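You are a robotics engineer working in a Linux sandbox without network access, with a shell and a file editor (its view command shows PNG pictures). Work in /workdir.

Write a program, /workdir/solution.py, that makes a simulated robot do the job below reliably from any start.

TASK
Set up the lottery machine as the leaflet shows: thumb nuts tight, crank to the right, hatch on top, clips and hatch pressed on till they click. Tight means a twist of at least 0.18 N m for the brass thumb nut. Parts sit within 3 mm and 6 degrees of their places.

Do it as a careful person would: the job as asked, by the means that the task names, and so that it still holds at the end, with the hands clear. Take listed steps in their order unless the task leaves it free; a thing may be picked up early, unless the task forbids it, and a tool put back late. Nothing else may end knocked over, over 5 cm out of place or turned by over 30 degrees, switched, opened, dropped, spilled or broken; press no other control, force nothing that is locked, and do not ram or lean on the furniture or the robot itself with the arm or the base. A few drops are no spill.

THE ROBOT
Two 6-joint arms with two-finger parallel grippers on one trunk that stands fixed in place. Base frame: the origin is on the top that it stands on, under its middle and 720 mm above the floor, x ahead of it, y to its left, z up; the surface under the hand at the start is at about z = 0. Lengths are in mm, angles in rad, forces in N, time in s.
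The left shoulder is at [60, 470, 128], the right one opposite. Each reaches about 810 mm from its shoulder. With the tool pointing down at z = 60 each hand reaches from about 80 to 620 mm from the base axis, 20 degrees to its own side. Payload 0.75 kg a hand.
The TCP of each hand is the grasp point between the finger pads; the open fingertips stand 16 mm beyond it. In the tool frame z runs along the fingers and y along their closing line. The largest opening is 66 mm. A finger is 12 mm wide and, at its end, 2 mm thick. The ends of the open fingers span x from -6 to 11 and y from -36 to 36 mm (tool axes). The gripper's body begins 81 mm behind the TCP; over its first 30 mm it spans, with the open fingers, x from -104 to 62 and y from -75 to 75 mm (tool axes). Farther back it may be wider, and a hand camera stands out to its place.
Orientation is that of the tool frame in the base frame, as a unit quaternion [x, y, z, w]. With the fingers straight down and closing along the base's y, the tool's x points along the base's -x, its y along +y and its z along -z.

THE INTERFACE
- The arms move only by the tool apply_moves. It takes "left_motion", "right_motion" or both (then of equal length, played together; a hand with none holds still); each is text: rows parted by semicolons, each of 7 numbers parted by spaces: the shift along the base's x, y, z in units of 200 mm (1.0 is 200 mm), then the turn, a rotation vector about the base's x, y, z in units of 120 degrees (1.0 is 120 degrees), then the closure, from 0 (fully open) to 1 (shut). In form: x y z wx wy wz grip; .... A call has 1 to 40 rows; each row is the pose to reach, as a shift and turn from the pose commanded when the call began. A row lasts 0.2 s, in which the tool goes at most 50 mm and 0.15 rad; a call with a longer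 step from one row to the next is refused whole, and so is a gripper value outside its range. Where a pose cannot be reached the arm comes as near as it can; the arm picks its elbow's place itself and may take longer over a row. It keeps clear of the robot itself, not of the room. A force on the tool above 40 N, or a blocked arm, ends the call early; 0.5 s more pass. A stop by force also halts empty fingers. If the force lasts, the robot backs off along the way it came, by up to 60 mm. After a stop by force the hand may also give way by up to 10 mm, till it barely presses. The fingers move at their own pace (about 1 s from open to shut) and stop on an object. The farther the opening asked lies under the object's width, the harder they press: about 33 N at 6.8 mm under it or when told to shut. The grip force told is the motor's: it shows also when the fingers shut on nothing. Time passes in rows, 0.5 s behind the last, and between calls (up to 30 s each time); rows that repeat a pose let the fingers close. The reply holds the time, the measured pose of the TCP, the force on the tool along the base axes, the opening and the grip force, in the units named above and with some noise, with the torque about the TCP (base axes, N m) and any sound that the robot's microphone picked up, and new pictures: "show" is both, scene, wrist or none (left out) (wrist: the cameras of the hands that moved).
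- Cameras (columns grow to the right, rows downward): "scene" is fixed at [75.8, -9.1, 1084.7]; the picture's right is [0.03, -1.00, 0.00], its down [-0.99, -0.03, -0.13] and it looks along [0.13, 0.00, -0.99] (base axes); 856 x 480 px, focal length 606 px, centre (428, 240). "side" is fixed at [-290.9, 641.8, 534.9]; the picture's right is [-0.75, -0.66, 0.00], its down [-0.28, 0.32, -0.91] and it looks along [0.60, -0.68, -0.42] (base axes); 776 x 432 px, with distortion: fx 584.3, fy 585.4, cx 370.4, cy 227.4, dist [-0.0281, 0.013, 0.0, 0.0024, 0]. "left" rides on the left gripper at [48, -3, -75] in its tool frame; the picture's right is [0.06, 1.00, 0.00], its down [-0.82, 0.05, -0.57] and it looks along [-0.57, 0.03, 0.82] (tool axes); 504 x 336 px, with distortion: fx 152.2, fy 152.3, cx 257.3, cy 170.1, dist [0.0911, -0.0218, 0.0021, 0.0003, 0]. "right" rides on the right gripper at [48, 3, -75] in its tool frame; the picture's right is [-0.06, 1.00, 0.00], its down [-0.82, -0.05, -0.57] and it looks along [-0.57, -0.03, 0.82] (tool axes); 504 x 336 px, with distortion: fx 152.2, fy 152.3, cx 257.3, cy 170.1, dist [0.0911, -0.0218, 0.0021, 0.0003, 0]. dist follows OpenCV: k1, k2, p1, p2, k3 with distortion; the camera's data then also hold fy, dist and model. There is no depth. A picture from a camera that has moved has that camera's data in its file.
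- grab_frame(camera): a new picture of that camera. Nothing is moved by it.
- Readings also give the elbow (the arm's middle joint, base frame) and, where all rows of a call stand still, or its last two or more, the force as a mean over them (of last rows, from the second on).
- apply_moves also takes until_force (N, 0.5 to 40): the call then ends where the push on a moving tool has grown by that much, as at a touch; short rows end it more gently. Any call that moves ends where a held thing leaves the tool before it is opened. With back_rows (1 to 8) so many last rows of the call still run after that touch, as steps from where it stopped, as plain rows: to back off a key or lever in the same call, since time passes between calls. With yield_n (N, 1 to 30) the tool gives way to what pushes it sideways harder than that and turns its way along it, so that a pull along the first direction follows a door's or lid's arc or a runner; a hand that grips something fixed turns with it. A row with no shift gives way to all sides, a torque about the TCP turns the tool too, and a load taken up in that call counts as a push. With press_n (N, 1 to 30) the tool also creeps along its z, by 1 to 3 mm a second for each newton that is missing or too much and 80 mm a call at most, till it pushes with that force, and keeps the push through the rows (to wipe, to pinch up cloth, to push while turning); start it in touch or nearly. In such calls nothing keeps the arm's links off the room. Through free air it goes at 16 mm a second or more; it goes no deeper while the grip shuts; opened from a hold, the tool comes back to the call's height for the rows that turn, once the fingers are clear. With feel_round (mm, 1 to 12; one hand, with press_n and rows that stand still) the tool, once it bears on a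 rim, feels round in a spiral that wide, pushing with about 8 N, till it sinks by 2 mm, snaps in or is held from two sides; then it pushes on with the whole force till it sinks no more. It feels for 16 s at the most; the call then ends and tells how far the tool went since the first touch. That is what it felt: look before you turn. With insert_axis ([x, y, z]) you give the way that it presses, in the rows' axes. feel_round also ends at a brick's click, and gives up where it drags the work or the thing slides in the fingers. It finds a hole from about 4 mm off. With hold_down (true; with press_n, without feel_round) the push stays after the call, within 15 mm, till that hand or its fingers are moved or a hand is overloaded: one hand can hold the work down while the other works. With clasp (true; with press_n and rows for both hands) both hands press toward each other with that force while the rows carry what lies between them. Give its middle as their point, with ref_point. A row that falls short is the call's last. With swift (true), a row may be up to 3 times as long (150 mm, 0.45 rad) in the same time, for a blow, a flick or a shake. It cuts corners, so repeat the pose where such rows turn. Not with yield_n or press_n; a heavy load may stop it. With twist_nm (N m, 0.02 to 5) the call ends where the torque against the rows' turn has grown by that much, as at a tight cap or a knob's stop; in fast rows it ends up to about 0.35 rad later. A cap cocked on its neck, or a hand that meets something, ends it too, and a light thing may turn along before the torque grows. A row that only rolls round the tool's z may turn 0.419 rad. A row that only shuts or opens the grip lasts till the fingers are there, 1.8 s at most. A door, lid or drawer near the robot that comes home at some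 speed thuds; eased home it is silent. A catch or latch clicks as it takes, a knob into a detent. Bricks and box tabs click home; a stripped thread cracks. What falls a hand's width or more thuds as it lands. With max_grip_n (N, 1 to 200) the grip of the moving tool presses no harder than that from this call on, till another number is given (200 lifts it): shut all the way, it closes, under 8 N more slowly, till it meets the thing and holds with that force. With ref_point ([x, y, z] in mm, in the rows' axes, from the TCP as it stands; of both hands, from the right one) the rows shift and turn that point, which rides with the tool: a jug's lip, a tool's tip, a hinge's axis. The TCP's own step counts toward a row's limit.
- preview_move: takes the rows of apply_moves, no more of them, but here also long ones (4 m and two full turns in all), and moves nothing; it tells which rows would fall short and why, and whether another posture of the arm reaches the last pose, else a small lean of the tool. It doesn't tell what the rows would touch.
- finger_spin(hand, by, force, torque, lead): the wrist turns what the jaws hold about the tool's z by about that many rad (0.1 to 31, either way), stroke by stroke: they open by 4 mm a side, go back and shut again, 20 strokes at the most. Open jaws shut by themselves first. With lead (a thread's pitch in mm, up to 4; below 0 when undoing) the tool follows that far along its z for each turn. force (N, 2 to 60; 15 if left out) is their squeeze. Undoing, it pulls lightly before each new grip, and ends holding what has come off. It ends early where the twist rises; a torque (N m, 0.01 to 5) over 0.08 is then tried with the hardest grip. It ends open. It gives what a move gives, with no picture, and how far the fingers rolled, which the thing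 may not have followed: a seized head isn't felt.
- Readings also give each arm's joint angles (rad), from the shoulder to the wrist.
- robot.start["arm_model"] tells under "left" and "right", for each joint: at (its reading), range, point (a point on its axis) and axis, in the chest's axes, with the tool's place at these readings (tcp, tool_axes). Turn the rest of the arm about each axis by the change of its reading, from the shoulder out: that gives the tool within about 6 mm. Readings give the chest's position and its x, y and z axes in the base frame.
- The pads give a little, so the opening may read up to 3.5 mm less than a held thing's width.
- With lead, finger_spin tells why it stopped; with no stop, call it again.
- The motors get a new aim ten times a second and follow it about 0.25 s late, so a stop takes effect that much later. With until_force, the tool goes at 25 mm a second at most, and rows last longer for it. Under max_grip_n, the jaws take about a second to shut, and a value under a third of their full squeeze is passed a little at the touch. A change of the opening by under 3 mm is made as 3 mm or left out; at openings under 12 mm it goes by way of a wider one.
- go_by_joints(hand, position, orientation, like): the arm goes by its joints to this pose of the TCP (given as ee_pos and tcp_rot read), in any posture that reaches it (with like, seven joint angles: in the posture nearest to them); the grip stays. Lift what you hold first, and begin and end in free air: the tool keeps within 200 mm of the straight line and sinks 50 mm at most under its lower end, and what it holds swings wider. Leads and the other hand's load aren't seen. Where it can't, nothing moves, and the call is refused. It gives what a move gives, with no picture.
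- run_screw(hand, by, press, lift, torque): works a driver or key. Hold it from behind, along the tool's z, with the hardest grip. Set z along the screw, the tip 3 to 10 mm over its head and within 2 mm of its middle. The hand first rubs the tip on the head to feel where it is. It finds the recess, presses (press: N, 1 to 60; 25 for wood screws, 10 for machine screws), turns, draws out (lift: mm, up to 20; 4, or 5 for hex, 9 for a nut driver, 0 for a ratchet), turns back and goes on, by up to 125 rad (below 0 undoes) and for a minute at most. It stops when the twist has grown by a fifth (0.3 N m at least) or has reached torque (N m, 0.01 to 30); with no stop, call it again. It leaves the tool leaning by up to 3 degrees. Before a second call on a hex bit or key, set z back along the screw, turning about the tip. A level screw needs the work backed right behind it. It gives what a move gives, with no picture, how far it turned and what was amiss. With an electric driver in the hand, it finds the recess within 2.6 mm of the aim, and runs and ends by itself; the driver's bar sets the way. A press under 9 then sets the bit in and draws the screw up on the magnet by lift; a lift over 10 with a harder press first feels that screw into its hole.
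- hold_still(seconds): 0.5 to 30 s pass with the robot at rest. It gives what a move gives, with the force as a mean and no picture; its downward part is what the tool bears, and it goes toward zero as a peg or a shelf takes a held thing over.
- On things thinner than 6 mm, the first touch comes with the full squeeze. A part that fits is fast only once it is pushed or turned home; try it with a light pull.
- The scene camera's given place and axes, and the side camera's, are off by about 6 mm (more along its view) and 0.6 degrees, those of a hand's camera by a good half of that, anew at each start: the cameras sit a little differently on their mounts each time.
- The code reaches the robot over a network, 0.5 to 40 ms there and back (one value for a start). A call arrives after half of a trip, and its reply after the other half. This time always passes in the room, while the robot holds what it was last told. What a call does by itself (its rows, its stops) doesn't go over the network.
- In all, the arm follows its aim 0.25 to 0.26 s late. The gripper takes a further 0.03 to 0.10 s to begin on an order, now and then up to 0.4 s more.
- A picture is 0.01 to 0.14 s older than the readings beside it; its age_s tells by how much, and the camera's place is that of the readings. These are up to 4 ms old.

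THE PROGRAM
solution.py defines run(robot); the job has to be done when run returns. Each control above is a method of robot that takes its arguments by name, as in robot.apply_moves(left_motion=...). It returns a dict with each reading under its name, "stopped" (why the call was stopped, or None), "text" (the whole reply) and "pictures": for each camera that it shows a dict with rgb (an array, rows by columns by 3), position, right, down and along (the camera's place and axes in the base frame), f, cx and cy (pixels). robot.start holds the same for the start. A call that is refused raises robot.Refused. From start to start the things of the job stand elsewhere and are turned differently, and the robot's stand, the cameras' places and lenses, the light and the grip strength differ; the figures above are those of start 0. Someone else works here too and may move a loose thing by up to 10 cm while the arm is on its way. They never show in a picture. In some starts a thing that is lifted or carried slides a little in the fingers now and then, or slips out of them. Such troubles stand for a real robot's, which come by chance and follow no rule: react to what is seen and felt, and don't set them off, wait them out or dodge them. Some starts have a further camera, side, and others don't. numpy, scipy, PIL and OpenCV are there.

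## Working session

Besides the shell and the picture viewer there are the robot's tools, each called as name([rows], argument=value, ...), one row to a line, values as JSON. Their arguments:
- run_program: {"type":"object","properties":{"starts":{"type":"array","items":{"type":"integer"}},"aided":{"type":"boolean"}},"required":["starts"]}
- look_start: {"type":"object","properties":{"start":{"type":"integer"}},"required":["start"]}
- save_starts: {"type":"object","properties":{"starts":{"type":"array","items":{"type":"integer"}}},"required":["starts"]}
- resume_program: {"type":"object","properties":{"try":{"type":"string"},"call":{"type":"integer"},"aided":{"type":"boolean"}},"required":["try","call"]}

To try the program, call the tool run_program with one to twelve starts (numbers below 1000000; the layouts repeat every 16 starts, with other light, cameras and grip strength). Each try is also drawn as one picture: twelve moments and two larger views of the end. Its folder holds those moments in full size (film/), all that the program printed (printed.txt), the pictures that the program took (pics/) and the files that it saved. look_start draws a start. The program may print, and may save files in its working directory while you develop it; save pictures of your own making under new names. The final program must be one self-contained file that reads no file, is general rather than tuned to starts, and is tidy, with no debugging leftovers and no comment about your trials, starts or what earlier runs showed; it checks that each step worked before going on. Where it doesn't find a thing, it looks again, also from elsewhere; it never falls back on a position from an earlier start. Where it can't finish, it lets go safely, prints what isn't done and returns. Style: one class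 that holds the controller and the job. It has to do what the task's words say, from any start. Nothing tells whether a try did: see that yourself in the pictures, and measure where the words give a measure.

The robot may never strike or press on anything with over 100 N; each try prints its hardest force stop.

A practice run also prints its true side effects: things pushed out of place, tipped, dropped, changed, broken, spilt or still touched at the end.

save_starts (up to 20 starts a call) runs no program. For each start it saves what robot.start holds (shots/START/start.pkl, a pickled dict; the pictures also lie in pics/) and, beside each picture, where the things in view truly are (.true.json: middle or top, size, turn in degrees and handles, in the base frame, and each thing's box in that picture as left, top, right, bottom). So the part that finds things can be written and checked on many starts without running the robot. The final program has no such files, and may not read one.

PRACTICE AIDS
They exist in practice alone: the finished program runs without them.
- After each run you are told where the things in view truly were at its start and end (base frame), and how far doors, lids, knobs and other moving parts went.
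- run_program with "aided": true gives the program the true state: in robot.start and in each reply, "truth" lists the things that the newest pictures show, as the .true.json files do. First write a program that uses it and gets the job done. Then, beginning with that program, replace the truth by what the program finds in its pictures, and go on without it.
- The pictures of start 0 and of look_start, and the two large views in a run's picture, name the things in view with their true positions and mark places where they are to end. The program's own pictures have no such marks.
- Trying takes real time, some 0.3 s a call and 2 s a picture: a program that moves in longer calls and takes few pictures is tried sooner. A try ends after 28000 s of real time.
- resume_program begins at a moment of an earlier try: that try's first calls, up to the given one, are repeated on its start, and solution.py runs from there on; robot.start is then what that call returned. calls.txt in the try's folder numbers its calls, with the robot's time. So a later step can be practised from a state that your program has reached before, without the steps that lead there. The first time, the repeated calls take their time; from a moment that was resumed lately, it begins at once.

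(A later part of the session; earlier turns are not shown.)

```bash
cd /workdir; cat src/h_plan.py; cat src/e_kit.py
```

```text
    # ------------------------------------------------------------ choosing a grip
    def strain(self, arm, q):
        """Grows as a posture nears the ends of the joints or the stretched arm."""
        _, _, elbow, roll, pitch, spin = q - arm.zero
        beyond = np.maximum(0, [.9 - elbow, abs(roll) - 1.3, .8 - pitch, pitch - 1.9, abs(spin) - 2.6])
        return float((beyond ** 2).sum() * 8)

    def stance(self, arm, part, T, grip, width, rise, turns=None):
        """The best way for the arm to have the part in this grip at T (or a pose that looks alike), or None.

        The hand has to come and go along its fingers, and to rise with the part. A plan leaves some slack for
        how the part will sit in the hand, and more room to the loose things, whose places are less sure."""
        options, (least, spare) = [], (-2, .01) if arm.held is part else (1.5, .04)
        for alike in turns or KINDS[part.kind].alike:
            tool = T @ alike @ grip
            if tool[2, 2] < -.25:
                stops = [tool @ shift(z=-back) for back in (0, 20, BACK)]
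                stops += [shift(z=up) @ tool for up in (rise / 2, rise)]
                joints = [self.reach(arm, stop, spare) for stop in stops]
                if all(q is not None for q in joints):
                    cost = max(self.strain(arm, q) for q in joints) + .02 * abs(joints[0][5])
                    cost += 2.5 * sum(norm((B - tool)[:3, 3]) < 70 and norm(rotvec(inv(B) @ tool)) < .25
                                      for B in self.tried)
                    options.append((cost, alike, tool, joints))
        best, others, floor = None, self.obstacles(part) + FIXTURES, np.clip(lowest(part.shape, T), 0, BOARD)
        loose = self.obstacles(part, self.plinth, *(thing for thing in self.things if thing.place is not None))
        for cost, alike, tool, joints in sorted(options, key=lambda o: o[0]):
            if best and cost > best.cost:
                break
            room, links = 9., [self.links(arm, q, min(OPEN, width + 12)) for q in joints]
            for movers in links:
                room = self.room(movers, others, room, floor - 1) if room > least else room
            if room > least:
                apart = self.room(links[0] + links[1] + links[2], loose, 16, -np.inf)
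                aloof = self.room([(hand_shape(OPEN, False), shift(z=50) @ tool)], FIXTURES, 35)
                cost += ((9 - room) / 4) ** 2 + ((16 - apart) / 4) ** 2 + ((35 - aloof) / 8) ** 2
                if not best or cost < best.cost:
                    best = SimpleNamespace(arm=arm, grip=grip, width=width, turn=alike, tool=tool, cost=cost)
        return best

    def allowed(self, stance):
        """Near its own base the robot is asked whether it would go there."""
        arm = stance.arm
        if norm((stance.tool[:3, 3] - arm.base)[:2]) > 300:
            return True
        inward = pose(4 * unit((arm.base - stance.tool[:3, 3]) * (1, 1, 0)))
        stops = [self.reach(arm, inward @ stance.tool @ shift(z=-back)) for back in (BACK, 0)]
        if any(q is None for q in stops):
            return False
        poses = [chain(arm.shoulder, q - sag(q) - arm.zero)[-1] for q in stops]
        rows = [self.row(arm, T) for T in [shift(z=120) @ poses[0]] + poses]
        return 'body' not in self.robot.preview_move(**{f'{arm.name}_motion': as_text(rows)})['text']

    def blur(self, stance, part, place, host):
        """How uncertain (mm) a picture from just above the place leaves the held part's foot against its host."""
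        arm, rise = stance.arm, shift(z=KINDS[part.kind].lift + 3)
        v = SimpleNamespace(**vars(arm.lens), T=rise @ stance.tool @ arm.mount)
        hand, load = (hand_shape(round(stance.width), False), rise @ stance.tool), rise @ stance.tool @ inv(stance.grip)
        key, total = put(place, KINDS[part.kind].key), 0.
        pad = rise @ stance.tool @ shift(*PAD)
        for shape, T, others, pivot, sigma in ((part.shape, load, [hand], pad, IN_HAND),
                                               (host.shape, host.T, [hand, (part.shape, load)], host.T, STANDING)):
            lines = visible_edges(v, shape, T, others)
            J = slopes(v, lines, pivot) * np.sqrt(lines.weight)[:, None]
            doubt = np.linalg.inv(J.T @ J + np.diag(sigma ** -2.))
            across = inv(pivot)[:3, :2].T
            A = np.c_[across, np.cross(put(inv(pivot), key), across)]
            total += np.trace(A @ doubt @ A.T)
        return np.sqrt(total)

    def placing(self, arm, part, place, grip, width):
        """A nut has to go on with the fingers down and the hand's flat side to the upright."""
        if part.kind != 'nut':
            return self.stance(arm, part, place, grip, width, KINDS[part.kind].lift + 12)
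        way = turn('z', -yaw_of(grip @ DOWN))
        if norm(rotvec(inv(way @ grip) @ self.nut_stance(HERE, 0))) < .12 and len(self.swing(arm, place)) > 28:
            return self.stance(arm, part, place, grip, width, 24, [way])

    def placings(self, part, place, spare=False):
        """The stances in which either arm can set the part in its place, with their costs.

        A clip hides its seat unless the camera looks in from outside the machine."""
        found, host = [], self.drum if part.kind == 'hatch' else self.plinth
        for arm in self.arms:
            for grip, width in grips(part.kind, spare):
                stance = self.placing(arm, part, place, grip, width)
                if stance:
                    lean, blur = 180 - tilt_of(stance.tool), self.blur(stance, part, place, host)
                    stance.cost += (lean / 35) ** 2 + (blur / .6) ** 2
                    stance.cost += 8 * (not self.has_way(part, stance, KINDS[part.kind].lift + 12))
                    stance.cost += 15 * (part.kind == 'clip' and (inv(place) @ stance.tool @ arm.mount)[0, 3] < 50)
                    found.append(stance)
        return sorted(found, key=lambda s: s.cost)

    def picking(self, part, stance, T=None):
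        return self.stance(stance.arm, part, part.T if T is None else T, stance.grip, stance.width, 30)

    def has_way(self, part, stance, rise):
        """Whether the part can be carried between free air and so far above this stance."""
        arm = SimpleNamespace(**{**vars(stance.arm), 'held': part, 'hold': inv(stance.grip), 'span': stance.width})
        others = self.obstacles(part) + FIXTURES
        way = self.way_out(arm, self.reach(arm, shift(z=rise) @ stance.tool), others, 15, .08)
        return self.room(self.movers(arm, way[-1]), others, 15) >= 15

    def direct(self, part, placings, T=None, limit=14.):
        """The cheapest of the placings whose grip can also be taken where the part is, or None."""
        pairs = [(s.cost + pick.cost, s, pick) for s in placings if (pick := self.picking(part, s, T))]
        for cost, stance, pick in sorted(pairs, key=lambda p: p[0]):
            if cost < limit and self.allowed(pick) and self.allowed(stance):
                return stance

    def landings(self, part, rest):
        """Free poses in which to set the part down in this rest: where the largest parts stood, or in its holder."""
        if self.in_socket(part, rest) and self.holder is not None:
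            return [self.holder]
        others = self.obstacles(part) + FIXTURES
        centred = shift(*-put(rest, part.shape.centroid)[:2]) @ rest
        yaws = range(0, 360 // len(KINDS[part.kind].alike) if tilt_of(rest) < 1 else 360, 20)
        poses = [flat(*spot, yaw) @ centred for _, spot in sorted(self.spots)[-5:] for yaw in yaws]
        return (T for T in self.rng.permutation(poses) if self.room([(part.shape, T)], others, 10, -20) >= 10)

    def stopover(self, part, holds, rest, placings=None, choice=5):
        """A good stance, in one of these holds, to set the part down in such a rest.

        From there one of the placings has to work."""
        found = []
        for T in self.landings(part, rest):
            for hold in holds:
                stance = self.picking(part, hold, T)
                if stance and self.allowed(stance):
                    if placings is None or self.direct(part, placings[:14], T):
                        stance.cost += hold.cost + ((180 - tilt_of(stance.tool)) / 45) ** 2
                        stance.cost += 8 * (not self.has_way(part, stance, 30))
                        found.append(stance)
                    break
            if sum(s.cost < 5 for s in found) == choice or len(found) == 3 * choice:
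                break
        return min(found, key=lambda s: s.cost, default=None)

    def holds_on(self, part, spare):
        """The stances in which either arm can take the part as it lies, the easiest first."""
        found = [self.stance(arm, part, part.T, grip, width, 30)
                 for arm in self.arms for grip, width in grips(part.kind, spare)]
        for stance in filter(None, found):
            stance.cost += ((180 - tilt_of(stance.tool)) / 45) ** 2
        return [s for s in sorted(filter(None, found), key=lambda s: s.cost)[:60] if self.allowed(s)]

    def steady_rests(self, part):
        rests = [rest for rest in KINDS[part.kind].rests[False] if tilt_of(rest) < 1 or steady(part.shape, rest)]
        return sorted(rests, key=lambda rest: tilt_of(rest) + put(rest, part.shape.centroid)[2] / 10)

    def plan(self, parts, place):
        """The part to take next and the stance to bring it to, and whether that is its place or a stopover."""
        placings = self.placings(parts[0], place)
        for part in parts:
            if stance := self.direct(part, placings):
                return part, stance, True
        for spare in (False, True):
            for part in parts:
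                holds, rests = self.holds_on(part, spare), self.steady_rests(part)
                if stance := self.stopover(part, holds, rests[0], placings):
                    return part, stance, False
        placings = self.placings(part, place, True)
        if stance := self.direct(part, placings, limit=np.inf):
            return part, stance, True
        ways = [(rest, None if tilt_of(rest) < tilt_of(part.T) - 30 else placings) for rest in rests]
        for way in ways + [(rest, None, 1) for rest in rests]:
            if stance := self.stopover(part, holds, *way):
                return part, stance, False
        need(False, f'there is no way to bring the {part.kind} to its place')


# ---------------------------------------------------------------- what is known of each kind of part
def new_kind(shape, turns, grips=(), lift=0, key=(0, 0, 0), stop=0., lean=0.):
    """turns: how many turns about z look alike. grips: point, closing line and width, the usual one first.

    lift: how far the part has to rise to come free of its seat. key: the point that meets the seat first.
    stop: how far above its place it comes to rest until it is pressed or turned. lean: that of the hand on it.
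    Its twin is the pose for which it is most easily mistaken: turned half round, or else upside down."""
    alike = [turn('z', 360 * k / turns) for k in range(turns)]
    twin = turn('z', 180) if turns == 1 else shift(z=shape.high[2]) @ turn('x', 180)
    rests = {tumbled: resting_poses(shape, alike, tumbled)[:None if grips else 1] for tumbled in (False, True)}
    return SimpleNamespace(shape=shape, alike=alike, rests=rests, twin=twin, grips=grips, lift=lift,
                           key=np.array(key, float), stop=stop, lean=lean)


KINDS = dict(
    plinth=new_kind(plinth_shape(), 1),
    leaflet=new_kind(leaflet_shape(), 1),
    holder=new_kind(box_shape(12, 9, 22), 2),
    upright=new_kind(upright_shape(), 1, [((-28, 0, 112), 'y', 35.4), ((-28, 0, 85), 'x', 13.8)], 20, (18, 0, 0)),
    nut=new_kind(nut_shape(), 24, [((-1, 0, 12), 'y', 26)], 12, stop=7., lean=-2.5),
    dish=new_kind(dish_shape(), 2, [((0, 0, 17), 'y', 52), ((0, 0, 8), 'y', 52), ((0, 0, 11), 'z', 22)], 7),
    drum=new_kind(drum_shape(), 1, [((0, y, 70 + z), 'x', 52) for z, y in ngon(50, 8)], 18, (0, 0, 70)),
    clip=new_kind(clip_shape(), 2, [((0, 0, 14), 'y', 45), ((0, 0, 9), 'y', 45), ((0, 0, 12), 'x', 18)], 6),
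    hatch=new_kind(hatch_shape(), 24, [((0, 0, 22), 'y', 17.6), ((0, 0, 9), 'y', 42)], 7),
    sign=new_kind(sign_shape(), 2, [((0, 0, 125), 'y', 8), ((0, 2.5, 70), 'x', 13.6), ((0, -2.5, 70), 'x', 13.6)], 24),
    bell=new_kind(bell_shape(), 24, [((0, 0, 68), 'y', 14.2)], 7))

# What stands on the table, in the order in which it is looked for: the plainest first.
KIT = 'plinth leaflet drum dish hatch nut nut bell upright upright sign clip clip'.split()
LOOKOUTS = [(x, side * y) for x, y in ((330, 100), (330, 300), (120, 250), (150, 80)) for side in (1, -1)]

# The leaflet's steps: each part's place in the plinth's frame (x to the right, y to the back).
STEPS = (('upright', flat(-68, 40, TOP, 180)), ('upright', flat(68, 40, TOP, 0)),
         ('nut', shift(-86, 40, TOP + 8)), ('nut', flat(86, 40, TOP + 8, 180)),
         ('dish', shift(0, -58, TOP)), ('drum', shift(0, 40, TOP + 42)),
         ('clip', flat(-40, 40, TOP + 119, 180)), ('clip', shift(40, 40, TOP + 119)),
         ('hatch', shift(0, 40, TOP + 175)), ('sign', shift(-90, -54, TOP)), ('bell', shift(86, -54, TOP)))

SNAPS = ('clip', 'hatch')                                   # these are pressed on until they click
ASIDES = [(0, 0), (0, 0), *ngon(1, 3)]                      # where one try after another aims, from a part's place
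SIGN_ASIDES = [(x, 0) for x in (0, 3, -3, 0, 6, -6, 9, -9)]  # the hand's camera sees the sign edge-on
BIAS = dict(clip=shift(.6))                                 # the clips have to miss the drum's hubs

# How far a pose may be off: of a thing that stands, of one in the hand (about the pads), of one that has slid there.
STANDING, IN_HAND, SLID = spread(3, 3, 1, .3, .3, 1), spread(2.5, .7, 2.5, .7, 3, .7), spread(6, .7, 6, 2, 20, 2)

BOARD = 8.                                                  # the thickness of the parts' boards
BACK = 45.                                                  # from how far back the hand comes up to a grip
SWING = 22                                                  # how far the hand can roll either way beside an upright
FIXTURES = [(column_shape((52, 0, 700)), HERE)] + [
    (column_shape((112, 0, 25), (68, 25, 170)), shift(60, y)) for y in (-470, 470)]


@lru_cache(None)
def grips(name, spare):
    """The tool's poses in a part's frame, with their widths, that keep the rest of the hand off the part.

    The spare ones, some of them shallow, are for a part that has fallen over."""
    part, found = KINDS[name], []
    for point, line, width in part.grips[:None if spare else 1]:
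        across = shift(*point) @ dict(x=turn('z', 90), y=HERE, z=turn('x', 90))[line]
        for flip in (0, 180)[:1 + (len(part.alike) == 1 or line == 'z')]:
            for tilt in range(-180, 180, 15) if spare else range(-130, 131, 10):
                grip = across @ turn('z', flip) @ turn('y', tilt + part.lean) @ DOWN @ shift(*-PAD)
                if gap_between(hand_shape(min(OPEN, width + 12)), grip, part.shape, HERE, 5) > 4:
                    found += [(grip @ shift(z=-short), width) for short in (0, 4)[:1 + spare]]
    return found


def steady(shape, rest):
    """Whether a shape that is set down in this resting pose will stay so."""
    corners, middle = put(rest, shape.corners), put(rest, shape.centroid)
    feet = corners[corners[:, 2] < .5, :2]
    sides = ConvexHull(np.vstack([feet + d for d in ngon(.1, 3)])).equations
    return -(sides[:, :2] @ middle[:2] + sides[:, 2]).max() > .12 * middle[2]


def new_thing(name, T=None):
    """place: where on the plinth a part has been set. tumbled: whether it may lie any way up."""
    return SimpleNamespace(kind=name, shape=KINDS[name].shape, T=T, place=None, tumbled=False)


def as_text(rows):
    return ';'.join(' '.join(f'{x:.6f}' for x in row) for row in rows)


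def need(condition, trouble):
    if not condition:
        raise RuntimeError(trouble)
    return condition
```

```bash
cd /workdir; cat src/i_steps.py
```

```text
    # ------------------------------------------------------------ picking up and setting down
    def go(self, arm, T):
        q = self.reach(arm, T)
        need(q is not None and self.travel(arm, q), f'the {arm.name} hand did not get through')

    def move(self, arm, T, pace=8., **options):
        need(self.straight(arm, T, pace, **options), f'the {arm.name} hand was stopped')

    def close_on(self, arm, width):
        self.set_fingers(arm, 0)
        arm.span = self.set_fingers(arm, 0) if self.read(arm, 'finger_force') < 15 else self.read(arm, 'grip_width')
        self.doubt_command(arm, 1.5, .3)
        return abs(arm.span + 1 - width) < 4.5

    def holds(self, arm):
        return arm.held is not None and abs(self.read(arm, 'grip_width') - arm.span) < 4

    def check_hold(self, arm, v):
        need(self.holds(arm) and self.see_held(arm, v).score > .15, f'the {arm.held.kind} does not sit in the hand')

    def grasp(self, part, stance):
        """Looks at the part from just before the grip, and closes the fingers on it."""
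        arm, pick = stance.arm, self.picking(part, stance)
        self.park(self.partner(arm))
        for within in (10, 12, 16, 22):
            arm.width = min(OPEN, stance.width + 24)
            self.go(arm, need(pick, f'the {part.kind} cannot be gripped as planned').tool @ shift(z=-BACK))
            v = self.look(arm)
            if part.place is None:
                need(self.spot(v, part), f'the {part.kind} is not where it was')
            else:
                self.see_seat(v, 'hatch')
            pick = self.picking(part, stance)
            if pick and self.miss(arm, pick.tool @ shift(z=-BACK), [PAD, (0, 40, 0)]) < within:
                break
        else:
            need(False, f'the {part.kind} is seen in another place at each look')
        arm.width = min(OPEN, stance.width + 14)
        self.move(arm, pick.tool @ shift(z=-BACK + 12))
        self.move(arm, pick.tool)
        self.settle(arm, pick.tool, within=1.3, tries=2)
        if not self.close_on(arm, stance.width):
            self.withdraw(arm, stance.width)
            need(False, f'the fingers did not close on the {part.kind}')
        arm.held, arm.hold = part, inv(self.tool(arm)) @ part.T @ pick.turn

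    def lift(self, arm):
        """Lifts the part just gripped; where something overhangs it, first draws it out from under that."""
        T, part, others = self.tool(arm), arm.held, self.obstacles()

        def crowding(aside):
            way = [*np.linspace((0, 0, 4), (*aside, 4), int(norm(aside) / 6)),
                   *np.linspace((*aside, 4), (*aside, 45), 7)]
            joints = [self.reach(arm, pose(p) @ T) for p in way]
            lacks = [99 if q is None else 5 - self.room(self.movers(arm, q), others, 5, -np.inf) for q in joints]
            return len(way) / 2 + sum(lacks)

        aside, seated = (0, 0), self.on_plinth(part.T[:3, 3]) or self.in_socket(part, part.T)
        if not seated and crowding(aside) > 10:
            aside = min([aside, *ngon(30, 8), *ngon(55, 8), *ngon(80, 8)], key=crowding)
        for corner in [(0, 0, 4), (*aside, 4)] * any(aside) + [(*aside, 30)]:
            self.move(arm, pose(corner) @ T)

    def take(self, part, stance):
        """Picks the part up and sees how it sits in the hand. Where it stood there is now room to set things down."""
        self.grasp(part, stance)
        foot = lowest(part.shape, part.T)
        if self.in_socket(part, part.T) and foot < TOP - 5:
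            self.holder = part.T
            self.things.append(new_thing('holder', part.T))
        elif tilt_of(part.T) < 3 and foot < TOP - 5:
            self.spots.append((part.shape.radius, (*put(part.T, part.shape.centroid)[:2], foot)))
        self.lift(stance.arm)
        self.check_hold(stance.arm, self.look(stance.arm))
        part.tumbled = False

    def withdraw(self, arm, width):
        if arm.held:
            arm.held.T, arm.held = self.tool(arm) @ arm.hold, None
        self.set_fingers(arm, width + 13)
        self.doubt_command(arm, 1.5, .3)
        self.straight(arm, self.tool(arm) @ shift(z=-BACK), 8)

    def set_down(self, arm, T):
        """Lowers the held part at this pose until it bears, and lets go."""
        if self.in_socket(arm.held, T) and self.holder is not None:
            return self.put_in_holder(arm, inv(self.plinth.T) @ T)
        self.go(arm, shift(z=30) @ T @ inv(arm.hold))
        self.see_held(arm, self.look(arm))
        goal = T @ inv(arm.hold)
        self.settle(arm, shift(z=14) @ goal, [arm.hold[:3, 3]], .8)
        for up in range(7, -12, -3):
            self.move(arm, shift(z=up) @ goal, 3, free=False)
            if (above := (self.tool(arm) - goal)[2, 3]) > up + 2.5:
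                self.move(arm, shift(z=above) @ goal, 3, free=False)
                break
        arm.held.tumbled = arm.held.kind == 'sign'
        self.withdraw(arm, arm.span)

    def put_in_holder(self, arm, rel):
        """Puts the sign back where it stood. Should that fail, it is set down elsewhere the next time."""
        self.holder = None
        self.go(arm, self.aim(arm, rel, HERE, 38))
        self.see_held(arm, self.look(arm))
        for aside in SIGN_ASIDES:
            self.settle(arm, self.aim(arm, rel, HERE, 27, aside), [arm.hold[:3, 3]], .8)
            if self.lower(arm, rel, HERE, aside):
                return self.withdraw(arm, arm.span)
            self.move(arm, self.aim(arm, rel, HERE, 29, aside), 4, free=False)
        need(False, 'the sign does not go into its holder')

    # ------------------------------------------------------------ setting a part in its place
    def place(self, name, rel):
        """Where a part belongs; the hatch goes with the drum."""
        return self.drum.T @ shift(z=133) if name == 'hatch' else self.plinth.T @ rel

    def height(self, arm, place):
        """How far the held part is above its place."""
        key = KINDS[arm.held.kind].key
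        return put(inv(place) @ self.tool(arm) @ arm.hold, key)[2] - key[2]

    def aim(self, arm, rel, way, up, aside=(0, 0)):
        """The tool's pose that has the held part so far above its place, turned the given way."""
        name = arm.held.kind
        return self.place(name, rel) @ BIAS.get(name, HERE) @ shift(*aside, up) @ way @ inv(arm.hold)

    def hover(self, arm, rel):
        """Carries the held part over its place. Gives the way in which it is turned there."""
        part, place = arm.held, self.place(arm.held.kind, rel)
        stance = need(self.placing(arm, part, place, inv(arm.hold), arm.span), 'the grip does not suit')
        self.go(arm, shift(z=KINDS[part.kind].lift + 12) @ stance.tool)
        return stance.turn

    def line_up(self, arm, rel, way, aside):
        """Brings the held part by sight to just above its seat."""
        name = arm.held.kind
        for _ in range(5):
            v = self.look(arm)
            self.check_hold(arm, v)
            self.see_seat(v, name)
            goal, key = self.aim(arm, rel, way, KINDS[name].lift + 3, aside), [put(arm.hold, KINDS[name].key)]
            off = self.miss(arm, goal, key)
            if off > 22 or norm(rotvec(inv(goal) @ self.tool(arm))) > .09:
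                way = self.hover(arm, rel)
            elif self.settle(arm, goal, key, .7) and off < 3 or off < 1.6:
                break
        return way

    def lower(self, arm, rel, way, aside):
        """Lowers the held part; where it catches on the seat's rim, feels for the hole. Tells whether it went in.

        Feeling round would only turn the sign in the fingers, and is too rough for what snaps on."""
        part, place = KINDS[arm.held.kind], self.place(arm.held.kind, rel)
        inside, self.clicked = min(part.stop + 4.2, part.lift - 2.3), False
        for up in [*np.arange(part.lift - 6, part.stop - 1, -7), part.stop - 3]:
            self.move(arm, self.aim(arm, rel, way, up, aside), 3, free=False)
            if self.height(arm, place) > max(up + 3.4, inside) and not self.clicked:
                if arm.held.kind not in (*SNAPS, 'sign') and abs(self.height(arm, place) - part.lift) < 3.5:
                    down = -(self.read_pose(arm) @ inv(self.tool(arm)) @ place)[:3, 2]
                    self.send(arm, [], press_n=6, feel_round=3, insert_axis=down.tolist())
                    self.guess_command(arm)
                return self.height(arm, place) < inside
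        return True

    def press_home(self, arm, rel, way, aside):
        """Brings the held part to bear and pushes it toward its place, harder step by step, until there is a click."""
        place, up = self.place(arm.held.kind, rel), -3
        while not self.clicked and up > -12 and self.height(arm, place) < up + 1.5:
            up -= 3
            self.move(arm, self.aim(arm, rel, way, up, aside), 3, free=False)
        q = solve(arm.base, self.aim(arm, rel, way, self.height(arm, place), aside))
        lead = -place[:3, 2] @ jacobian(arm.base, q, put(place, (0, 0, 7)))[:3] / 1000 / STIFFNESS
        for force in range(10, 48, 4):
            if self.clicked or not self.send(arm, [q - sag(q) + lead * force] * 2):
                break
        self.send(arm, [q - sag(q) + lead] * 2)
        return self.clicked

    def set_in(self, arm, rel):
        """Sets the held part in its place; where it jams or does not click, lifts it and tries anew."""
        name, way = arm.held.kind, self.hover(arm, rel)
        for aside in SIGN_ASIDES if name == 'sign' else ASIDES:
            way = self.line_up(arm, rel, way, aside)
            if self.lower(arm, rel, way, aside) and (name not in SNAPS or self.press_home(arm, rel, way, aside)):
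                return
            self.move(arm, self.aim(arm, rel, way, KINDS[name].lift + 5, aside), 4, free=False)
        need(False, f'the {name} does not go in')

    def sits(self, arm, part):
        """Looks whether the part that the hand has just let go is in its place."""
        v = self.look(arm)
        self.see_machine(v)
        if part is self.drum:
            return self.see_drum(v) and norm(put(part.T - self.plinth.T @ part.place, (0, 0, 70))) < 3
        place = self.plinth.T @ part.place
        part.T = min((place @ A for A in KINDS[part.kind].alike), key=lambda T: norm(rotvec(inv(T) @ part.T)))
        return self.see_part(v, part, spread(2, 2, 1.5, 2, 2, 2)) and self.alike(part, part.T, place, 3.3, 6)

    def join(self, host, part):
        """From here on the part counts as a piece of its host."""
        T = part.place if host is self.plinth else shift(z=133)
        host.shape = merge([(host.shape, HERE), (part.shape, T)])
        self.things = [thing for thing in self.things if thing is not part]

    def bring(self, name, rel):
        """Picks up a part of this kind in a grip that suits its place, by way of stopovers if need be.

        One that has fallen goes first, since it may lie in the way."""
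        for _ in range(4):
            place = self.place(name, rel)
            parts = [t for t in self.things if t.kind == name and t.place is None and t.T is not None]
            parts = need([t for t in parts if t.tumbled] or parts, f'no {name} is in sight')
            part, stance, final = self.plan(sorted(parts, key=lambda t: norm((t.T - place)[:3, 3])), place)
            self.take(part, stance)
            if final:
                return stance.arm
            self.set_down(stance.arm, stance.tool @ inv(stance.grip))
        need(False, f'the {name} cannot be got into a grip that suits')

    def mount(self, name, rel):
        """Fetches a part and puts it on the machine."""
        arm = next((arm for arm in self.arms if arm.held), None) or self.bring(name, rel)
        part = arm.held
        self.set_in(arm, rel)
        if name == 'nut':
            first, *_, last = self.swing(arm, self.plinth.T @ rel)
            self.roll(arm, (-last, 0, 0), (-last, 0, 0), (0, 0, 0), (-first, 0, 0), (-first, 0, 0))
            part.T, part.place, arm.held = self.plinth.T @ rel @ shift(z=KINDS[name].stop), rel, None
            return self.set_fingers(arm, 34)
        if name == 'drum':
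            self.wedge(arm, rel, 1)
        self.withdraw(arm, arm.span)
        part.place = rel
        if name in SNAPS:
            part.T = self.place(name, rel)
        elif not self.sits(arm, part):
            part.place = None
            need(False, f'the {name} does not sit in its place')
        if name in ('upright', 'hatch'):
            self.join(self.plinth if name == 'upright' else self.drum, part)

    # ------------------------------------------------------------ the nuts
    def nut_stance(self, T, angle):
        """The hand leans a little outward, so that its body clears the upright."""
        return T @ shift(z=12) @ turn('y', KINDS['nut'].lean) @ turn('z', angle) @ shift(1.5, 0, 10) @ DOWN

    def swing(self, arm, seat):
        """The angles at which the arm can hold a nut on this seat."""
        return [a for a in range(-SWING, SWING + 1) if self.reach(arm, self.nut_stance(seat, a), .03) is not None]

    def roll(self, arm, *rows):
        """Each row gives a clockwise roll about the fingers, a push along them and an opening. Gives the last twist."""
        done = self.play(arm, [(arm.command @ turn('z', angle) @ shift(z=push), width) for angle, push, width in rows])
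        return -self.read(arm, 'moment') @ self.read_pose(arm)[:3, 2] if done else np.inf

    def centre_on(self, arm, nut, angle):
        """Looks at the nut on its stud and brings the open fingers round it. Gives its height and the tool's pose."""
        self.set_fingers(arm, 34)
        for _ in range(3):
            v = self.look(arm)
            self.see_seat(v, 'nut')
            need(self.see_part(v, nut, spread(1, 1, 2, 2, 2, .1)), 'the nut is not on its stud')
            seat = self.plinth.T @ nut.place
            x, y, up = put(inv(seat), put(nut.T, (0, 0, 12))) - (0, 0, 12)
            if np.hypot(x, y) > 3.5 or up > 11:
                nut.place = None
                need(False, 'the nut is not on its stud')
            goal = self.nut_stance(seat @ shift(x, y, max(up, 0)), angle)
            off = self.miss(arm, goal, [PAD])
            self.settle(arm, goal, [PAD, (0, 30, -60)], 1., 3)
            if off < 4:
                break
        return up, goal

    def run_down(self, arm, nut, running):
        """Turns the nut in strokes, which the upright keeps short, until it will not follow. Notes their twists."""
        for _ in range(20):
            first, *_, last = self.swing(arm, self.plinth.T @ nut.place)
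            up, goal = self.centre_on(arm, nut, first)
            half = (first - last) / 2
            push = 3. * (up > KINDS['nut'].stop - 1.6)
            for _ in range(7):
                back = [(0, 0, 33), (half, 0, 33), (2 * half, 0, 33), (2 * half, 0, 33), (2 * half, 0, 22)]
                ahead = [(2 * half, push, 22)] * bool(push) + [(half, push, 22), (0, push, 22), (0, push, 22)]
                twist = self.roll(arm, *back, *ahead)
                walked = norm((put(self.tool(arm), PAD) - put(goal, PAD))[:2])
                if push and twist < np.inf:
                    self.roll(arm, (0, 0, 33), (0, -push, 33))
                if up < 2.5 and (twist > np.median(running) + .15 or walked > 3):
                    return
                running.append(min(twist, .3))
                if walked > 2.3 or twist == np.inf:
                    break

    def tighten(self, arm, nut, running):
        """Turns on in the hardest grip, by small steps, until the twist has risen well past what is asked for."""
        angles = self.swing(arm, self.plinth.T @ nut.place)[2:-4]
        up, _ = self.centre_on(arm, nut, angles[-1])
        need(self.close_on(arm, 26), 'the fingers did not close on the nut')
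        start, turned, rise, most = self.tool(arm), 0., 0., 0.
        while most < .28 and turned < len(angles) - 2 and self.miss(arm, start, [PAD]) < 3:
            step = 2.2 if rise < .07 else .7
            rise = self.roll(arm, (step, 0, 0), (step, 0, 0)) - running
            turned, most = turned + step, max(most, rise)
            need(rise < np.inf, 'the hand was stopped at the nut')
        self.roll(arm, (-1, 0, 0), (-1, 0, 34))
        return most > .22 and up < 1.5

    def screw_down(self, nut):
        """Runs the nut down its stud and tightens it."""
        seat = self.plinth.T @ nut.place
        arm = min(self.arms, key=lambda a: self.miss(a, self.nut_stance(seat, 0), [PAD]))
        if self.miss(arm, self.nut_stance(seat, 0), [PAD]) > 20:
            grip = inv(seat) @ self.nut_stance(seat, 0)
            stances = [self.placing(a, nut, seat, grip, 26) for a in self.arms]
            arm = min(need([s for s in stances if s], 'the nut is out of reach'), key=lambda s: s.cost).arm
            self.park(self.partner(arm))
            arm.width = 34
            self.go(arm, shift(z=BACK) @ seat @ grip)
        running = [.13]
        for _ in range(4):
            self.run_down(arm, nut, running)
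            if self.tighten(arm, nut, np.median(running)):
                self.move(arm, self.nut_stance(self.plinth.T @ nut.place, 0))
                return self.withdraw(arm, 23)
        need(False, 'the nut does not get tight')

    # ------------------------------------------------------------ the drum
    def wedge(self, arm, rel, side):
        """Skews the held drum until its axle touches opposite walls of the two slots, which keeps it from rolling."""
        v = self.look(arm)
        self.check_hold(arm, v)
        self.see_seat(v, 'drum')
        for skew in (0, 5 * side):
            self.move(arm, self.plinth.T @ rel @ flat(0, 0, -1.5, skew) @ inv(arm.hold), 3, free=False)
        self.glide(arm, [self.joints(arm)], free=False)

    def right_drum(self):
        """Turns the drum back where it has rolled, until it is seen to stay with its hatch on top."""
        for attempt in range(8):
            place = self.plinth.T @ self.drum.place
            stances = [s for s in self.placings(self.drum, place) if self.picking(self.drum, s) and self.allowed(s)]
            stance = need(stances, 'the drum is out of reach')[0]
            arm = stance.arm
            self.park(self.partner(arm))
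            arm.width = OPEN
            self.go(arm, stance.tool @ shift(z=-BACK))
            self.robot.hold_still(seconds=4)
            self.see_seat(self.look(arm), 'hatch')
            if norm(put(self.drum.T - self.plinth.T @ self.drum.place, (0, 0, 146))[:2]) < 1.9 + .3 * attempt:
                return
            if self.picking(self.drum, stance):
                self.grasp(self.drum, stance)
                self.wedge(arm, self.drum.place, (-1) ** attempt)
                self.withdraw(arm, arm.span)
        need(False, 'the drum does not stay upright')

    # ------------------------------------------------------------ the job
    def survey(self):
        """Finds the things, and learns how each arm truly stands to the plinth."""
        for arm in self.arms:
            self.park(arm)
        self.review()
        self.look_around([thing for thing in self.things if thing.T is None])
        need(self.plinth.T is not None, 'the plinth is not in sight')
        for arm in self.arms:
            for _ in range(3):
                before, done = self.plinth.T, self.calibrate(arm)
                self.park(arm)
                self.review()
                if done and self.plinth.T is before:
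                    break
            else:
                need(False, f'the {arm.name} hand does not make out the plinth')

    def recover(self, name, closely):
        """Finds out after a trouble where the machine and the parts of this kind now are.

        Done closely, this takes the hands' cameras, and what a hand holds is set down to be gripped anew."""
        for arm in self.arms:
            part = arm.held
            self.set_fingers(arm, 0 if part else max(arm.width, self.read(arm, 'grip_width') + 10))
            if part and part.place is not None:
                self.withdraw(arm, arm.span)
            elif part and not self.holds(arm):
                T = self.tool(arm) @ arm.hold
                part.T, part.tumbled, arm.held = shift(z=-lowest(part.shape, T)) @ T, True, None
            self.park(arm)
            self.set_fingers(arm, 0 if arm.held else OPEN)
        seen = [thing for thing in self.review() if thing is self.plinth or not closely]
        self.look_around([t for t in self.things if (t.kind == name or t is self.plinth) and t.place is None
                          and not any(t is other for other in seen + [arm.held for arm in self.arms])])
        for arm in self.arms:
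            if arm.held and closely:
                self.put_away(arm)

    def put_away(self, arm):
        part = arm.held
        self.see_held(arm, self.look(arm))
        hold = SimpleNamespace(arm=arm, grip=inv(arm.hold), width=arm.span, cost=0)
        stance = next(filter(None, (self.stopover(part, [hold], rest) for rest in self.steady_rests(part))), None)
        self.set_down(arm, need(stance, f'there is no room to set the {part.kind} down').tool @ arm.hold)
        self.park(arm)

    def persist(self, name, work):
        """Does a piece of work; after a trouble, sorts things out and does it anew. Tells whether it got done."""
        self.tried = []
        for attempt in range(11):
            try:
                if attempt:
                    self.recover(name, attempt % 2 == 0)
                work()
                return True
            except Exception as trouble:
                print(f'{name}: {trouble}')
                self.tried += [self.tool(arm) for arm in self.arms]
        return False

    def step(self, name, rel):
        def part():
            return next((thing for thing in self.things if thing.place is rel), None)

        if not part():
            self.review()
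            self.mount(name, rel)
        if name == 'nut':
            self.screw_down(part())

    def stand_back(self):
        need(not any(arm.held for arm in self.arms), 'a hand is not free')
        need(all([self.park(arm) for arm in self.arms]), 'a hand is not clear')

    def run(self):
        work = [('survey', self.survey)]
        for name, rel in STEPS:
            if name == 'hatch':
                work.append(('drum', self.right_drum))
            work.append((name, partial(self.step, name, rel)))
            if name in ('drum', 'hatch', 'bell'):
                work.append(('drum', self.right_drum))
        while work and self.persist(*work[0]):
            del work[0]
        self.persist('hands', self.stand_back)
        if work:
            print('Not done:', ', '.join(name for name, _ in work))
```

```bash
cd /workdir; cat dev/r2.py; echo ----; cat dev/w2.py; echo ----; cat dev/r3.py; echo ----; cat dev/inj.py; echo ----; cat dev/x4.py; echo ----; cat dev/r.py; echo; cat src/z_dev.py; ls runs/043_start108 | head -30; ls runs | tail -30
```

```text
def run(robot):
    s = Dev(robot); s.load('/workdir/runs/033_start87/state_37.pkl'); s.last = 2; s.run(); s.report()
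----
class W(Dev):
    def see_drum(s, v):
        s.drum.T = s.in_slots()
        return s.see_part(v, s.drum, spread(1.5, 1.2, .5, 8, .3, 1.5))
def run(robot):
    s = W(robot); s.load('/workdir/runs/043_start108/state_644.pkl')
    place = s.plinth.T @ s.drum.place
    stances = [t for t in s.placings(s.drum, place) if s.picking(s.drum, t) and s.allowed(t)]
    for t in stances[:3]: print('STANCE', t.arm.name, (put(t.grip, PAD) - (0, 0, 70)).round(), t.grip[:3, 2].round(2), t.grip[:3, 0].round(2), 'cost %.1f' % t.cost)
    stance = stances[0]; arm = stance.arm
    def rel(T): return six(inv(s.plinth.T @ s.drum.place @ shift(z=70)) @ T @ shift(z=70)).round(1)[[0, 1, 3, 5]]
    def true(): return s.true('hatch')[0][1][0] - 340, s.true('red')[0][1][0] - 340, s.true('red')[0][2] + 90, s.true('red')[0][3]
    for rep in range(2):
      for yaw, down in ((4, 1.5), (6, 1.5), (8, 1.5)):
       for side in (1, -1):
        s.go(arm, stance.tool @ shift(z=-BACK)); s.see_seat(s.look(arm), 'hatch')
        s.grasp(s.drum, stance); arm.hold = inv(s.tool(arm)) @ s.drum.T
        v = s.look(arm); s.check_hold(arm, v); s.see_seat(v, 'drum')
        axle = s.plinth.T @ s.drum.place @ shift(z=70)
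        s.move(arm, axle @ shift(0, 0, -down) @ shift(z=-70) @ inv(arm.hold), 3, free=False)
        s.move(arm, axle @ shift(0, 0, -down) @ turn('z', side * yaw) @ shift(z=-70) @ inv(arm.hold), 3, free=False)
        a = rel(s.tool(arm) @ arm.hold)
        s.glide(arm, [s.joints(arm)], free=False)
        b = rel(s.tool(arm) @ arm.hold)
        v = s.look(arm); s.check_hold(arm, v); s.see_seat(v, 'drum'); c = rel(s.tool(arm) @ arm.hold); t0 = true()
        s.withdraw(arm, arm.span)
        s.robot.hold_still(seconds=4)
        s.see_seat(s.look(arm), 'hatch'); d = rel(s.drum.T); t1 = true()
        s.robot.hold_still(seconds=25)
        s.see_seat(s.look(arm), 'hatch')
        print('WEDGE', side, yaw, down, 'push', a, 'relax', b, 'seen', c, t0, 'free', d, t1, 'late', rel(s.drum.T), true())
    s.report()
----
def run(robot):
    s = Dropper(robot); s.pick_drops(3); s.run(); s.report()
----
class Dropper(Dev):
    """Lets go of some parts in mid carry, to exercise the recovery."""
    due = ()
    def pick_drops(s, n, seed=None):
        s.dice = np.random.default_rng(int(abs(s.robot.start['left_ee_pos'][0]) * 1000) if seed is None else seed)
        s.due = list(s.dice.choice(['upright', 'nut', 'dish', 'drum', 'clip', 'hatch', 'sign', 'bell'], n, replace=False))
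        print('DUE', s.due)
    def glide(s, arm, path, free=True, **o):
        if arm.held and arm.held.kind in s.due and arm.held.place is None and len(path) > 3 and free and s.dice.random() < .45:
            s.due.remove(arm.held.kind)
            super().glide(arm, path[:s.dice.integers(2, len(path))], free, **o)
            print('  DROP', arm.held.kind, s.robot.n, six(s.tool(arm) @ arm.hold).round())
            s.set_fingers(arm, min(OPEN, arm.span + 7)); s.set_fingers(arm, 0)
            return False
        return super().glide(arm, path, free, **o)
----
def note(s, name, f):
    print('   see', name, 'score %.2f n %.0f' % (f.score, f.count), 'change', (f.change * [1, 1, 1, 57, 57, 57]).round(1))
class Dev(Base):
    done = 0; skip = 0; last = 99
    def look(s, arm):
        v = super().look(arm); s.v = v
        pickle.dump(dict(picture=s.reply['pictures'][arm.name], T=v.T, tool=v.tool, width=v.width, truth=s.reply.get('truth'), held=arm.held and (arm.held.kind, arm.hold), things=[(t.kind, t.T) for t in s.things]), open(f'v_{v.n:04d}.pkl', 'wb'))
        return v
    def overview(s):
        v = super().overview(); v.n = s.robot.n
        return v
    def true(s, *names):
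        return [(t['name'][-7:], t['centre'], t['yaw'], t['tilt']) for t in getattr(s.robot.__dict__.get('truth', None), 'copy', list)() if any(n in t['name'] for n in names)]
    def best_fit(s, v, thing, T, *a):
        f = super().best_fit(v, thing, T, *a); note(s, '%d %s%s' % (v.n, thing.kind, '*' * any(thing is a.held for a in s.arms)), f)
        return f
    def spot(s, v, thing, *a):
        before = thing.T; q = super().spot(v, thing, *a)
        if v.size[0] == 504 or thing.T is not before or not q:
            print('   spot', v.n, thing.kind, 'q %.2f' % q, '' if thing.T is None else six(thing.T).round() if before is None else 'by %s' % np.r_[put(thing.T - before, thing.shape.centroid), six(thing.T @ inv(before))[3:]].round(1))
        return q
    def calibrate(s, arm):
        r = super().calibrate(arm); print('calibrated', arm.name, r, np.degrees(arm.zero).round(1), (arm.base - arm.shoulder).round(1)); return r
    def plan(s, parts, place):
        t = time.process_time(); part, p, final = super().plan(parts, place)
        print('  plan', part.kind, six(part.T).round(), p.arm.name, 'lean %.0f cost %.1f' % (180 - tilt_of(p.tool), p.cost), 'final' if final else 'STOPOVER %s' % six(p.tool @ inv(p.grip)).round(), '%.1fs' % (time.process_time() - t)); return part, p, final
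    def height(s, arm, place):
        h = super().height(arm, place); T = inv(place) @ s.tool(arm) @ arm.hold; key = KINDS[arm.held.kind].key
        if s.robot.n != s.__dict__.setdefault('hn', 0): s.hn = s.robot.n; print('   down', s.robot.n, (put(T, key) - key).round(1), 'F', s.read(arm, 'contact_force'), 'w', s.read(arm, 'grip_width'))
        return h
    def press_home(s, arm, rel, *a):
        s.forces = []; r = super().press_home(arm, rel, *a); print('  pressed', r, 'Fz', s.forces); s.height(arm, s.place(arm.held.kind, rel)); return r
    forces = []
    def play(s, arm, rows, **o):
        r = super().play(arm, rows, **o); s.forces = s.forces[-14:] + [round(s.read(arm, 'contact_force')[2])]
        if 'feel_round' in o: print('  FELT', s.robot.n, s.reply['stopped'] and s.reply['stopped'][28:80])
        return r
    def sits(s, arm, part):
        r = super().sits(arm, part); D = inv(s.place(part.kind, part.place)) @ part.T; D = min((D @ A for A in KINDS[part.kind].alike), key=lambda D: norm(rotvec(D)))
        print('  SITS' if r else '  SITS NOT', part.kind, six(D).round(1), s.true('drum', part.kind))
        s.draw(s.v, [(s.plinth.shape, s.plinth.T), (part.shape, part.T)], part.kind); return r
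    def see_drum(s, v):
        r = super().see_drum(v); print('   drum tilt %.1f' % six(inv(s.plinth.T) @ s.drum.T)[3], (put(inv(s.plinth.T) @ s.drum.T, (0, 0, 146)) - (0, 40, 210)).round(1), s.true('red')); return r
    def centre_on(s, arm, nut, angle):
        up, goal = super().centre_on(arm, nut, angle); s.goal = goal
        print('  nut', s.robot.n, 'up %.1f' % up, 'miss %.1f' % s.miss(arm, goal, [PAD]), [t[1:3] for t in s.true('nut') if norm(np.array(t[1][:2]) - goal[:2, 3]) < 50]); return up, goal
    def roll(s, arm, *rows):
        t = super().roll(arm, *rows)
        print('     roll', s.robot.n, rows[0][0], 'twist %.2f' % t, (put(s.tool(arm), PAD) - put(getattr(s, 'goal', HERE), PAD)).round(1), 'w', s.read(arm, 'grip_width'), s.read(arm, 'finger_force')); return t
    def tighten(s, arm, nut, running):
        r = super().tighten(arm, nut, running); print('  TIGHT' if r else '  not tight', 'running %.2f' % running); return r
    def recover(s, name, *a):
        print('  RECOVER', name, s.robot.n); super().recover(name, *a); print('  recovered', s.robot.n, s.true(name))
    def persist(s, name, work):
        s.skip += 1
        if s.skip <= s.done or s.skip > s.last: return True
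        r = super().persist(name, work); s.done += 1; s.save(name + (' done' if r else ' FAILED')); return r
    def report(s):
        truth = s.robot.grab_frame(camera='scene').get('truth')
        if not truth: return
        P = [flat(*t['centre'][:2], 0, t['yaw']) for t in truth if 'plinth' in t['name']][0]
        print('END', ' '.join('%s%s y%d t%d' % (t['name'].split()[-1], put(inv(P), t['centre']).round().astype(int), wrap(t['yaw'] - yaw_of(P)), t['tilt']) for t in truth if not any(w in t['name'] for w in ('plinth', 'board', 'leaflet'))))
----
def run(robot):
    s = Dev(robot); s.run(); s.report()



# ================================================================ development only
import pickle, time, os, sys
from PIL import Image, ImageDraw
np.set_printoptions(precision=2, suppress=True, linewidth=200)
_log = None
def print(*a):
    global _log
    _log = _log or open('log.txt', 'w')
    _log.write(' '.join('%.2f' % x if isinstance(x, float) else str(x) for x in a) + '\n'); _log.flush()
TRUE_KIND = {'lottery plinth': 'plinth', 'drum upright': 'upright', 'red lottery drum': 'drum', 'green ball dish': 'dish', 'prize sign': 'sign', 'brass thumb nut': 'nut', 'black axle clip': 'clip', 'gold drum hatch': 'hatch', 'brass hand bell': 'bell', 'large lottery parts board': 'large_board', 'small lottery parts board': 'small_board', 'lottery machine leaflet': 'leaflet'}
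def true_things(things):
    if isinstance(things, dict): things = things['things']
    out = []
    for t in things:
        k = TRUE_KIND.get(t['name'])
        if k not in KINDS: continue
        T = flat(*t['centre'][:2], max(0, t['centre'][2] - t['size'][2] / 2) if t['tilt'] else t['foot_top_z'][0], t['yaw'])
        if k == 'small_board': T[2, 3] = 0
        if k == 'drum': T = T @ shift(-21)
        out.append(SimpleNamespace(kind=k, shape=KINDS[k].shape, T=T, place=None, tumbled=False, tilt=t['tilt']))
    return out
def six(T): return np.r_[T[:3, 3], np.degrees(rotvec(T))]
def overlay(v, shapes, others=(), scale=2, box=None, label=''):
    im = Image.fromarray(v.rgb); box = box or (0, 0, im.width, im.height)
    im = im.crop(box).resize((int((box[2] - box[0]) * scale), int((box[3] - box[1]) * scale)), Image.BICUBIC)
    d = ImageDraw.Draw(im)
    for k, (s, T) in enumerate(shapes):
        for (u, w) in (visible_edges(v, s, T, [o for o in list(others) + list(shapes) if o[1] is not T]).uv + .5 - box[:2]) * scale:
            d.rectangle([u - .5, w - .5, u + .5, w + .5], fill=[(0, 255, 255), (255, 0, 255), (0, 255, 0)][k % 3])
    im = im.rotate(180) if v.size[0] == 504 else im
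    ImageDraw.Draw(im).text((3, 3), label, fill=(255, 255, 0))
    return im
class Counter:
    def __init__(s, robot, n=0): s.robot, s.n, s.start, s.Refused = robot, n, robot.start, robot.Refused
    def __getattr__(s, name):
        f = getattr(s.robot, name)
        def call(**kw):
            r = f(**kw); s.n += 1
            if r.get('stopped') and 'feel_round' not in kw: print('   call', s.n, 'stopped:', r['stopped'][:90])
            extra = [f'{k}: {r[k]}' for k in r if not k.startswith(('left_', 'right_', 'chest')) and 'allow a turn' not in k and 'stops so far' not in k and not k.startswith(('stopped in', 'every row', 'the right tool went', 'the left tool went')) and k not in ('stopped', 'text', 'time_s', 'pictures', 'truth')]
            if extra and name != 'grab_frame': print('   call', s.n, extra)
            if 'truth' in r and r.get('pictures'): s.truth = r['truth']
            return r
        return call
class Base(Job):
    def __init__(s, robot):
        c = Counter(robot)
        if not {'left', 'right'} <= set(c.start.get('pictures', {})):
            c.start = dict(c.start, pictures=pickle.load(open('/workdir/shots/0/start.pkl', 'rb'))['pictures'])
        super().__init__(c); s.reply = robot.start; s.pics = 0
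    def bind(s):
        s.plinth, s.drum = ([t for t in s.things if t.kind == k][0] for k in ('plinth', 'drum'))
    def seed(s):
        s.things = true_things(s.robot.start['truth']); s.bind()
    def save(s, tag):
        def strip(t): return SimpleNamespace(**{**vars(t), 'shape': None if t.shape is KINDS[t.kind].shape else t.shape, 'place': None if t.place is None else [k for k, (_, r) in enumerate(STEPS) if r is t.place][0]})
        arms = [SimpleNamespace(**{**vars(a), 'held': [i for i, t in enumerate(s.things) if t is a.held]}) for a in s.arms]
        pickle.dump(dict(things=[strip(t) for t in s.things], arms=arms, n=s.robot.n, spots=s.spots, rng=s.rng, done=getattr(s, 'done', 0)), open(f'state_{s.robot.n}.pkl', 'wb'))
        print(f'== {tag} at call {s.robot.n}, t={s.reply["time_s"]}, cpu={time.process_time():.0f}')
    def load(s, path):
        d = pickle.load(open(path, 'rb')); s.things, s.arms, s.robot.n, s.spots, s.rng, s.done = d['things'], d['arms'], d['n'], d['spots'], d['rng'], d['done']
        for t in s.things: t.shape = t.shape or KINDS[t.kind].shape; t.place = None if t.place is None else STEPS[t.place][1]
        for a in s.arms: a.held = s.things[a.held[0]] if a.held else None
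        s.bind()
    def look(s, arm):
        v = super().look(arm); v.n = s.robot.n
        return v
    def draw(s, v, shapes, tag='', **kw):
        overlay(v, shapes, v.robot, label=f'{v.n} {tag}', **kw).save(f'o_{v.n:04d}_{tag}.png')
calls.txt
film
film.png
log.txt
o_0062_upright.png
o_0088_upright.png
o_0383_dish.png
o_0418_drum.png
o_0610_sign.png
o_0639_bell.png
pics
printed.txt
solution.py
state_225.pkl
state_361.pkl
state_383.pkl
state_39.pkl
state_418.pkl
state_438.pkl
state_477.pkl
state_507.pkl
state_526.pkl
state_563.pkl
state_584.pkl
state_610.pkl
state_62.pkl
state_639.pkl
state_644.pkl
state_645.pkl
state_88.pkl
039_start80
040_start100
040_start101
040_start102
040_start103
040_start104
040_start105
040_start106
040_start110
040_start96
040_start97
040_start98
040_start99
041_start110
042_start80
043_start107
043_start108
044_start108
045_start112
045_start113
045_start114
045_start115
045_start116
045_start117
045_start118
045_start119
045_start120
045_start121
045_start122
045_start126
```

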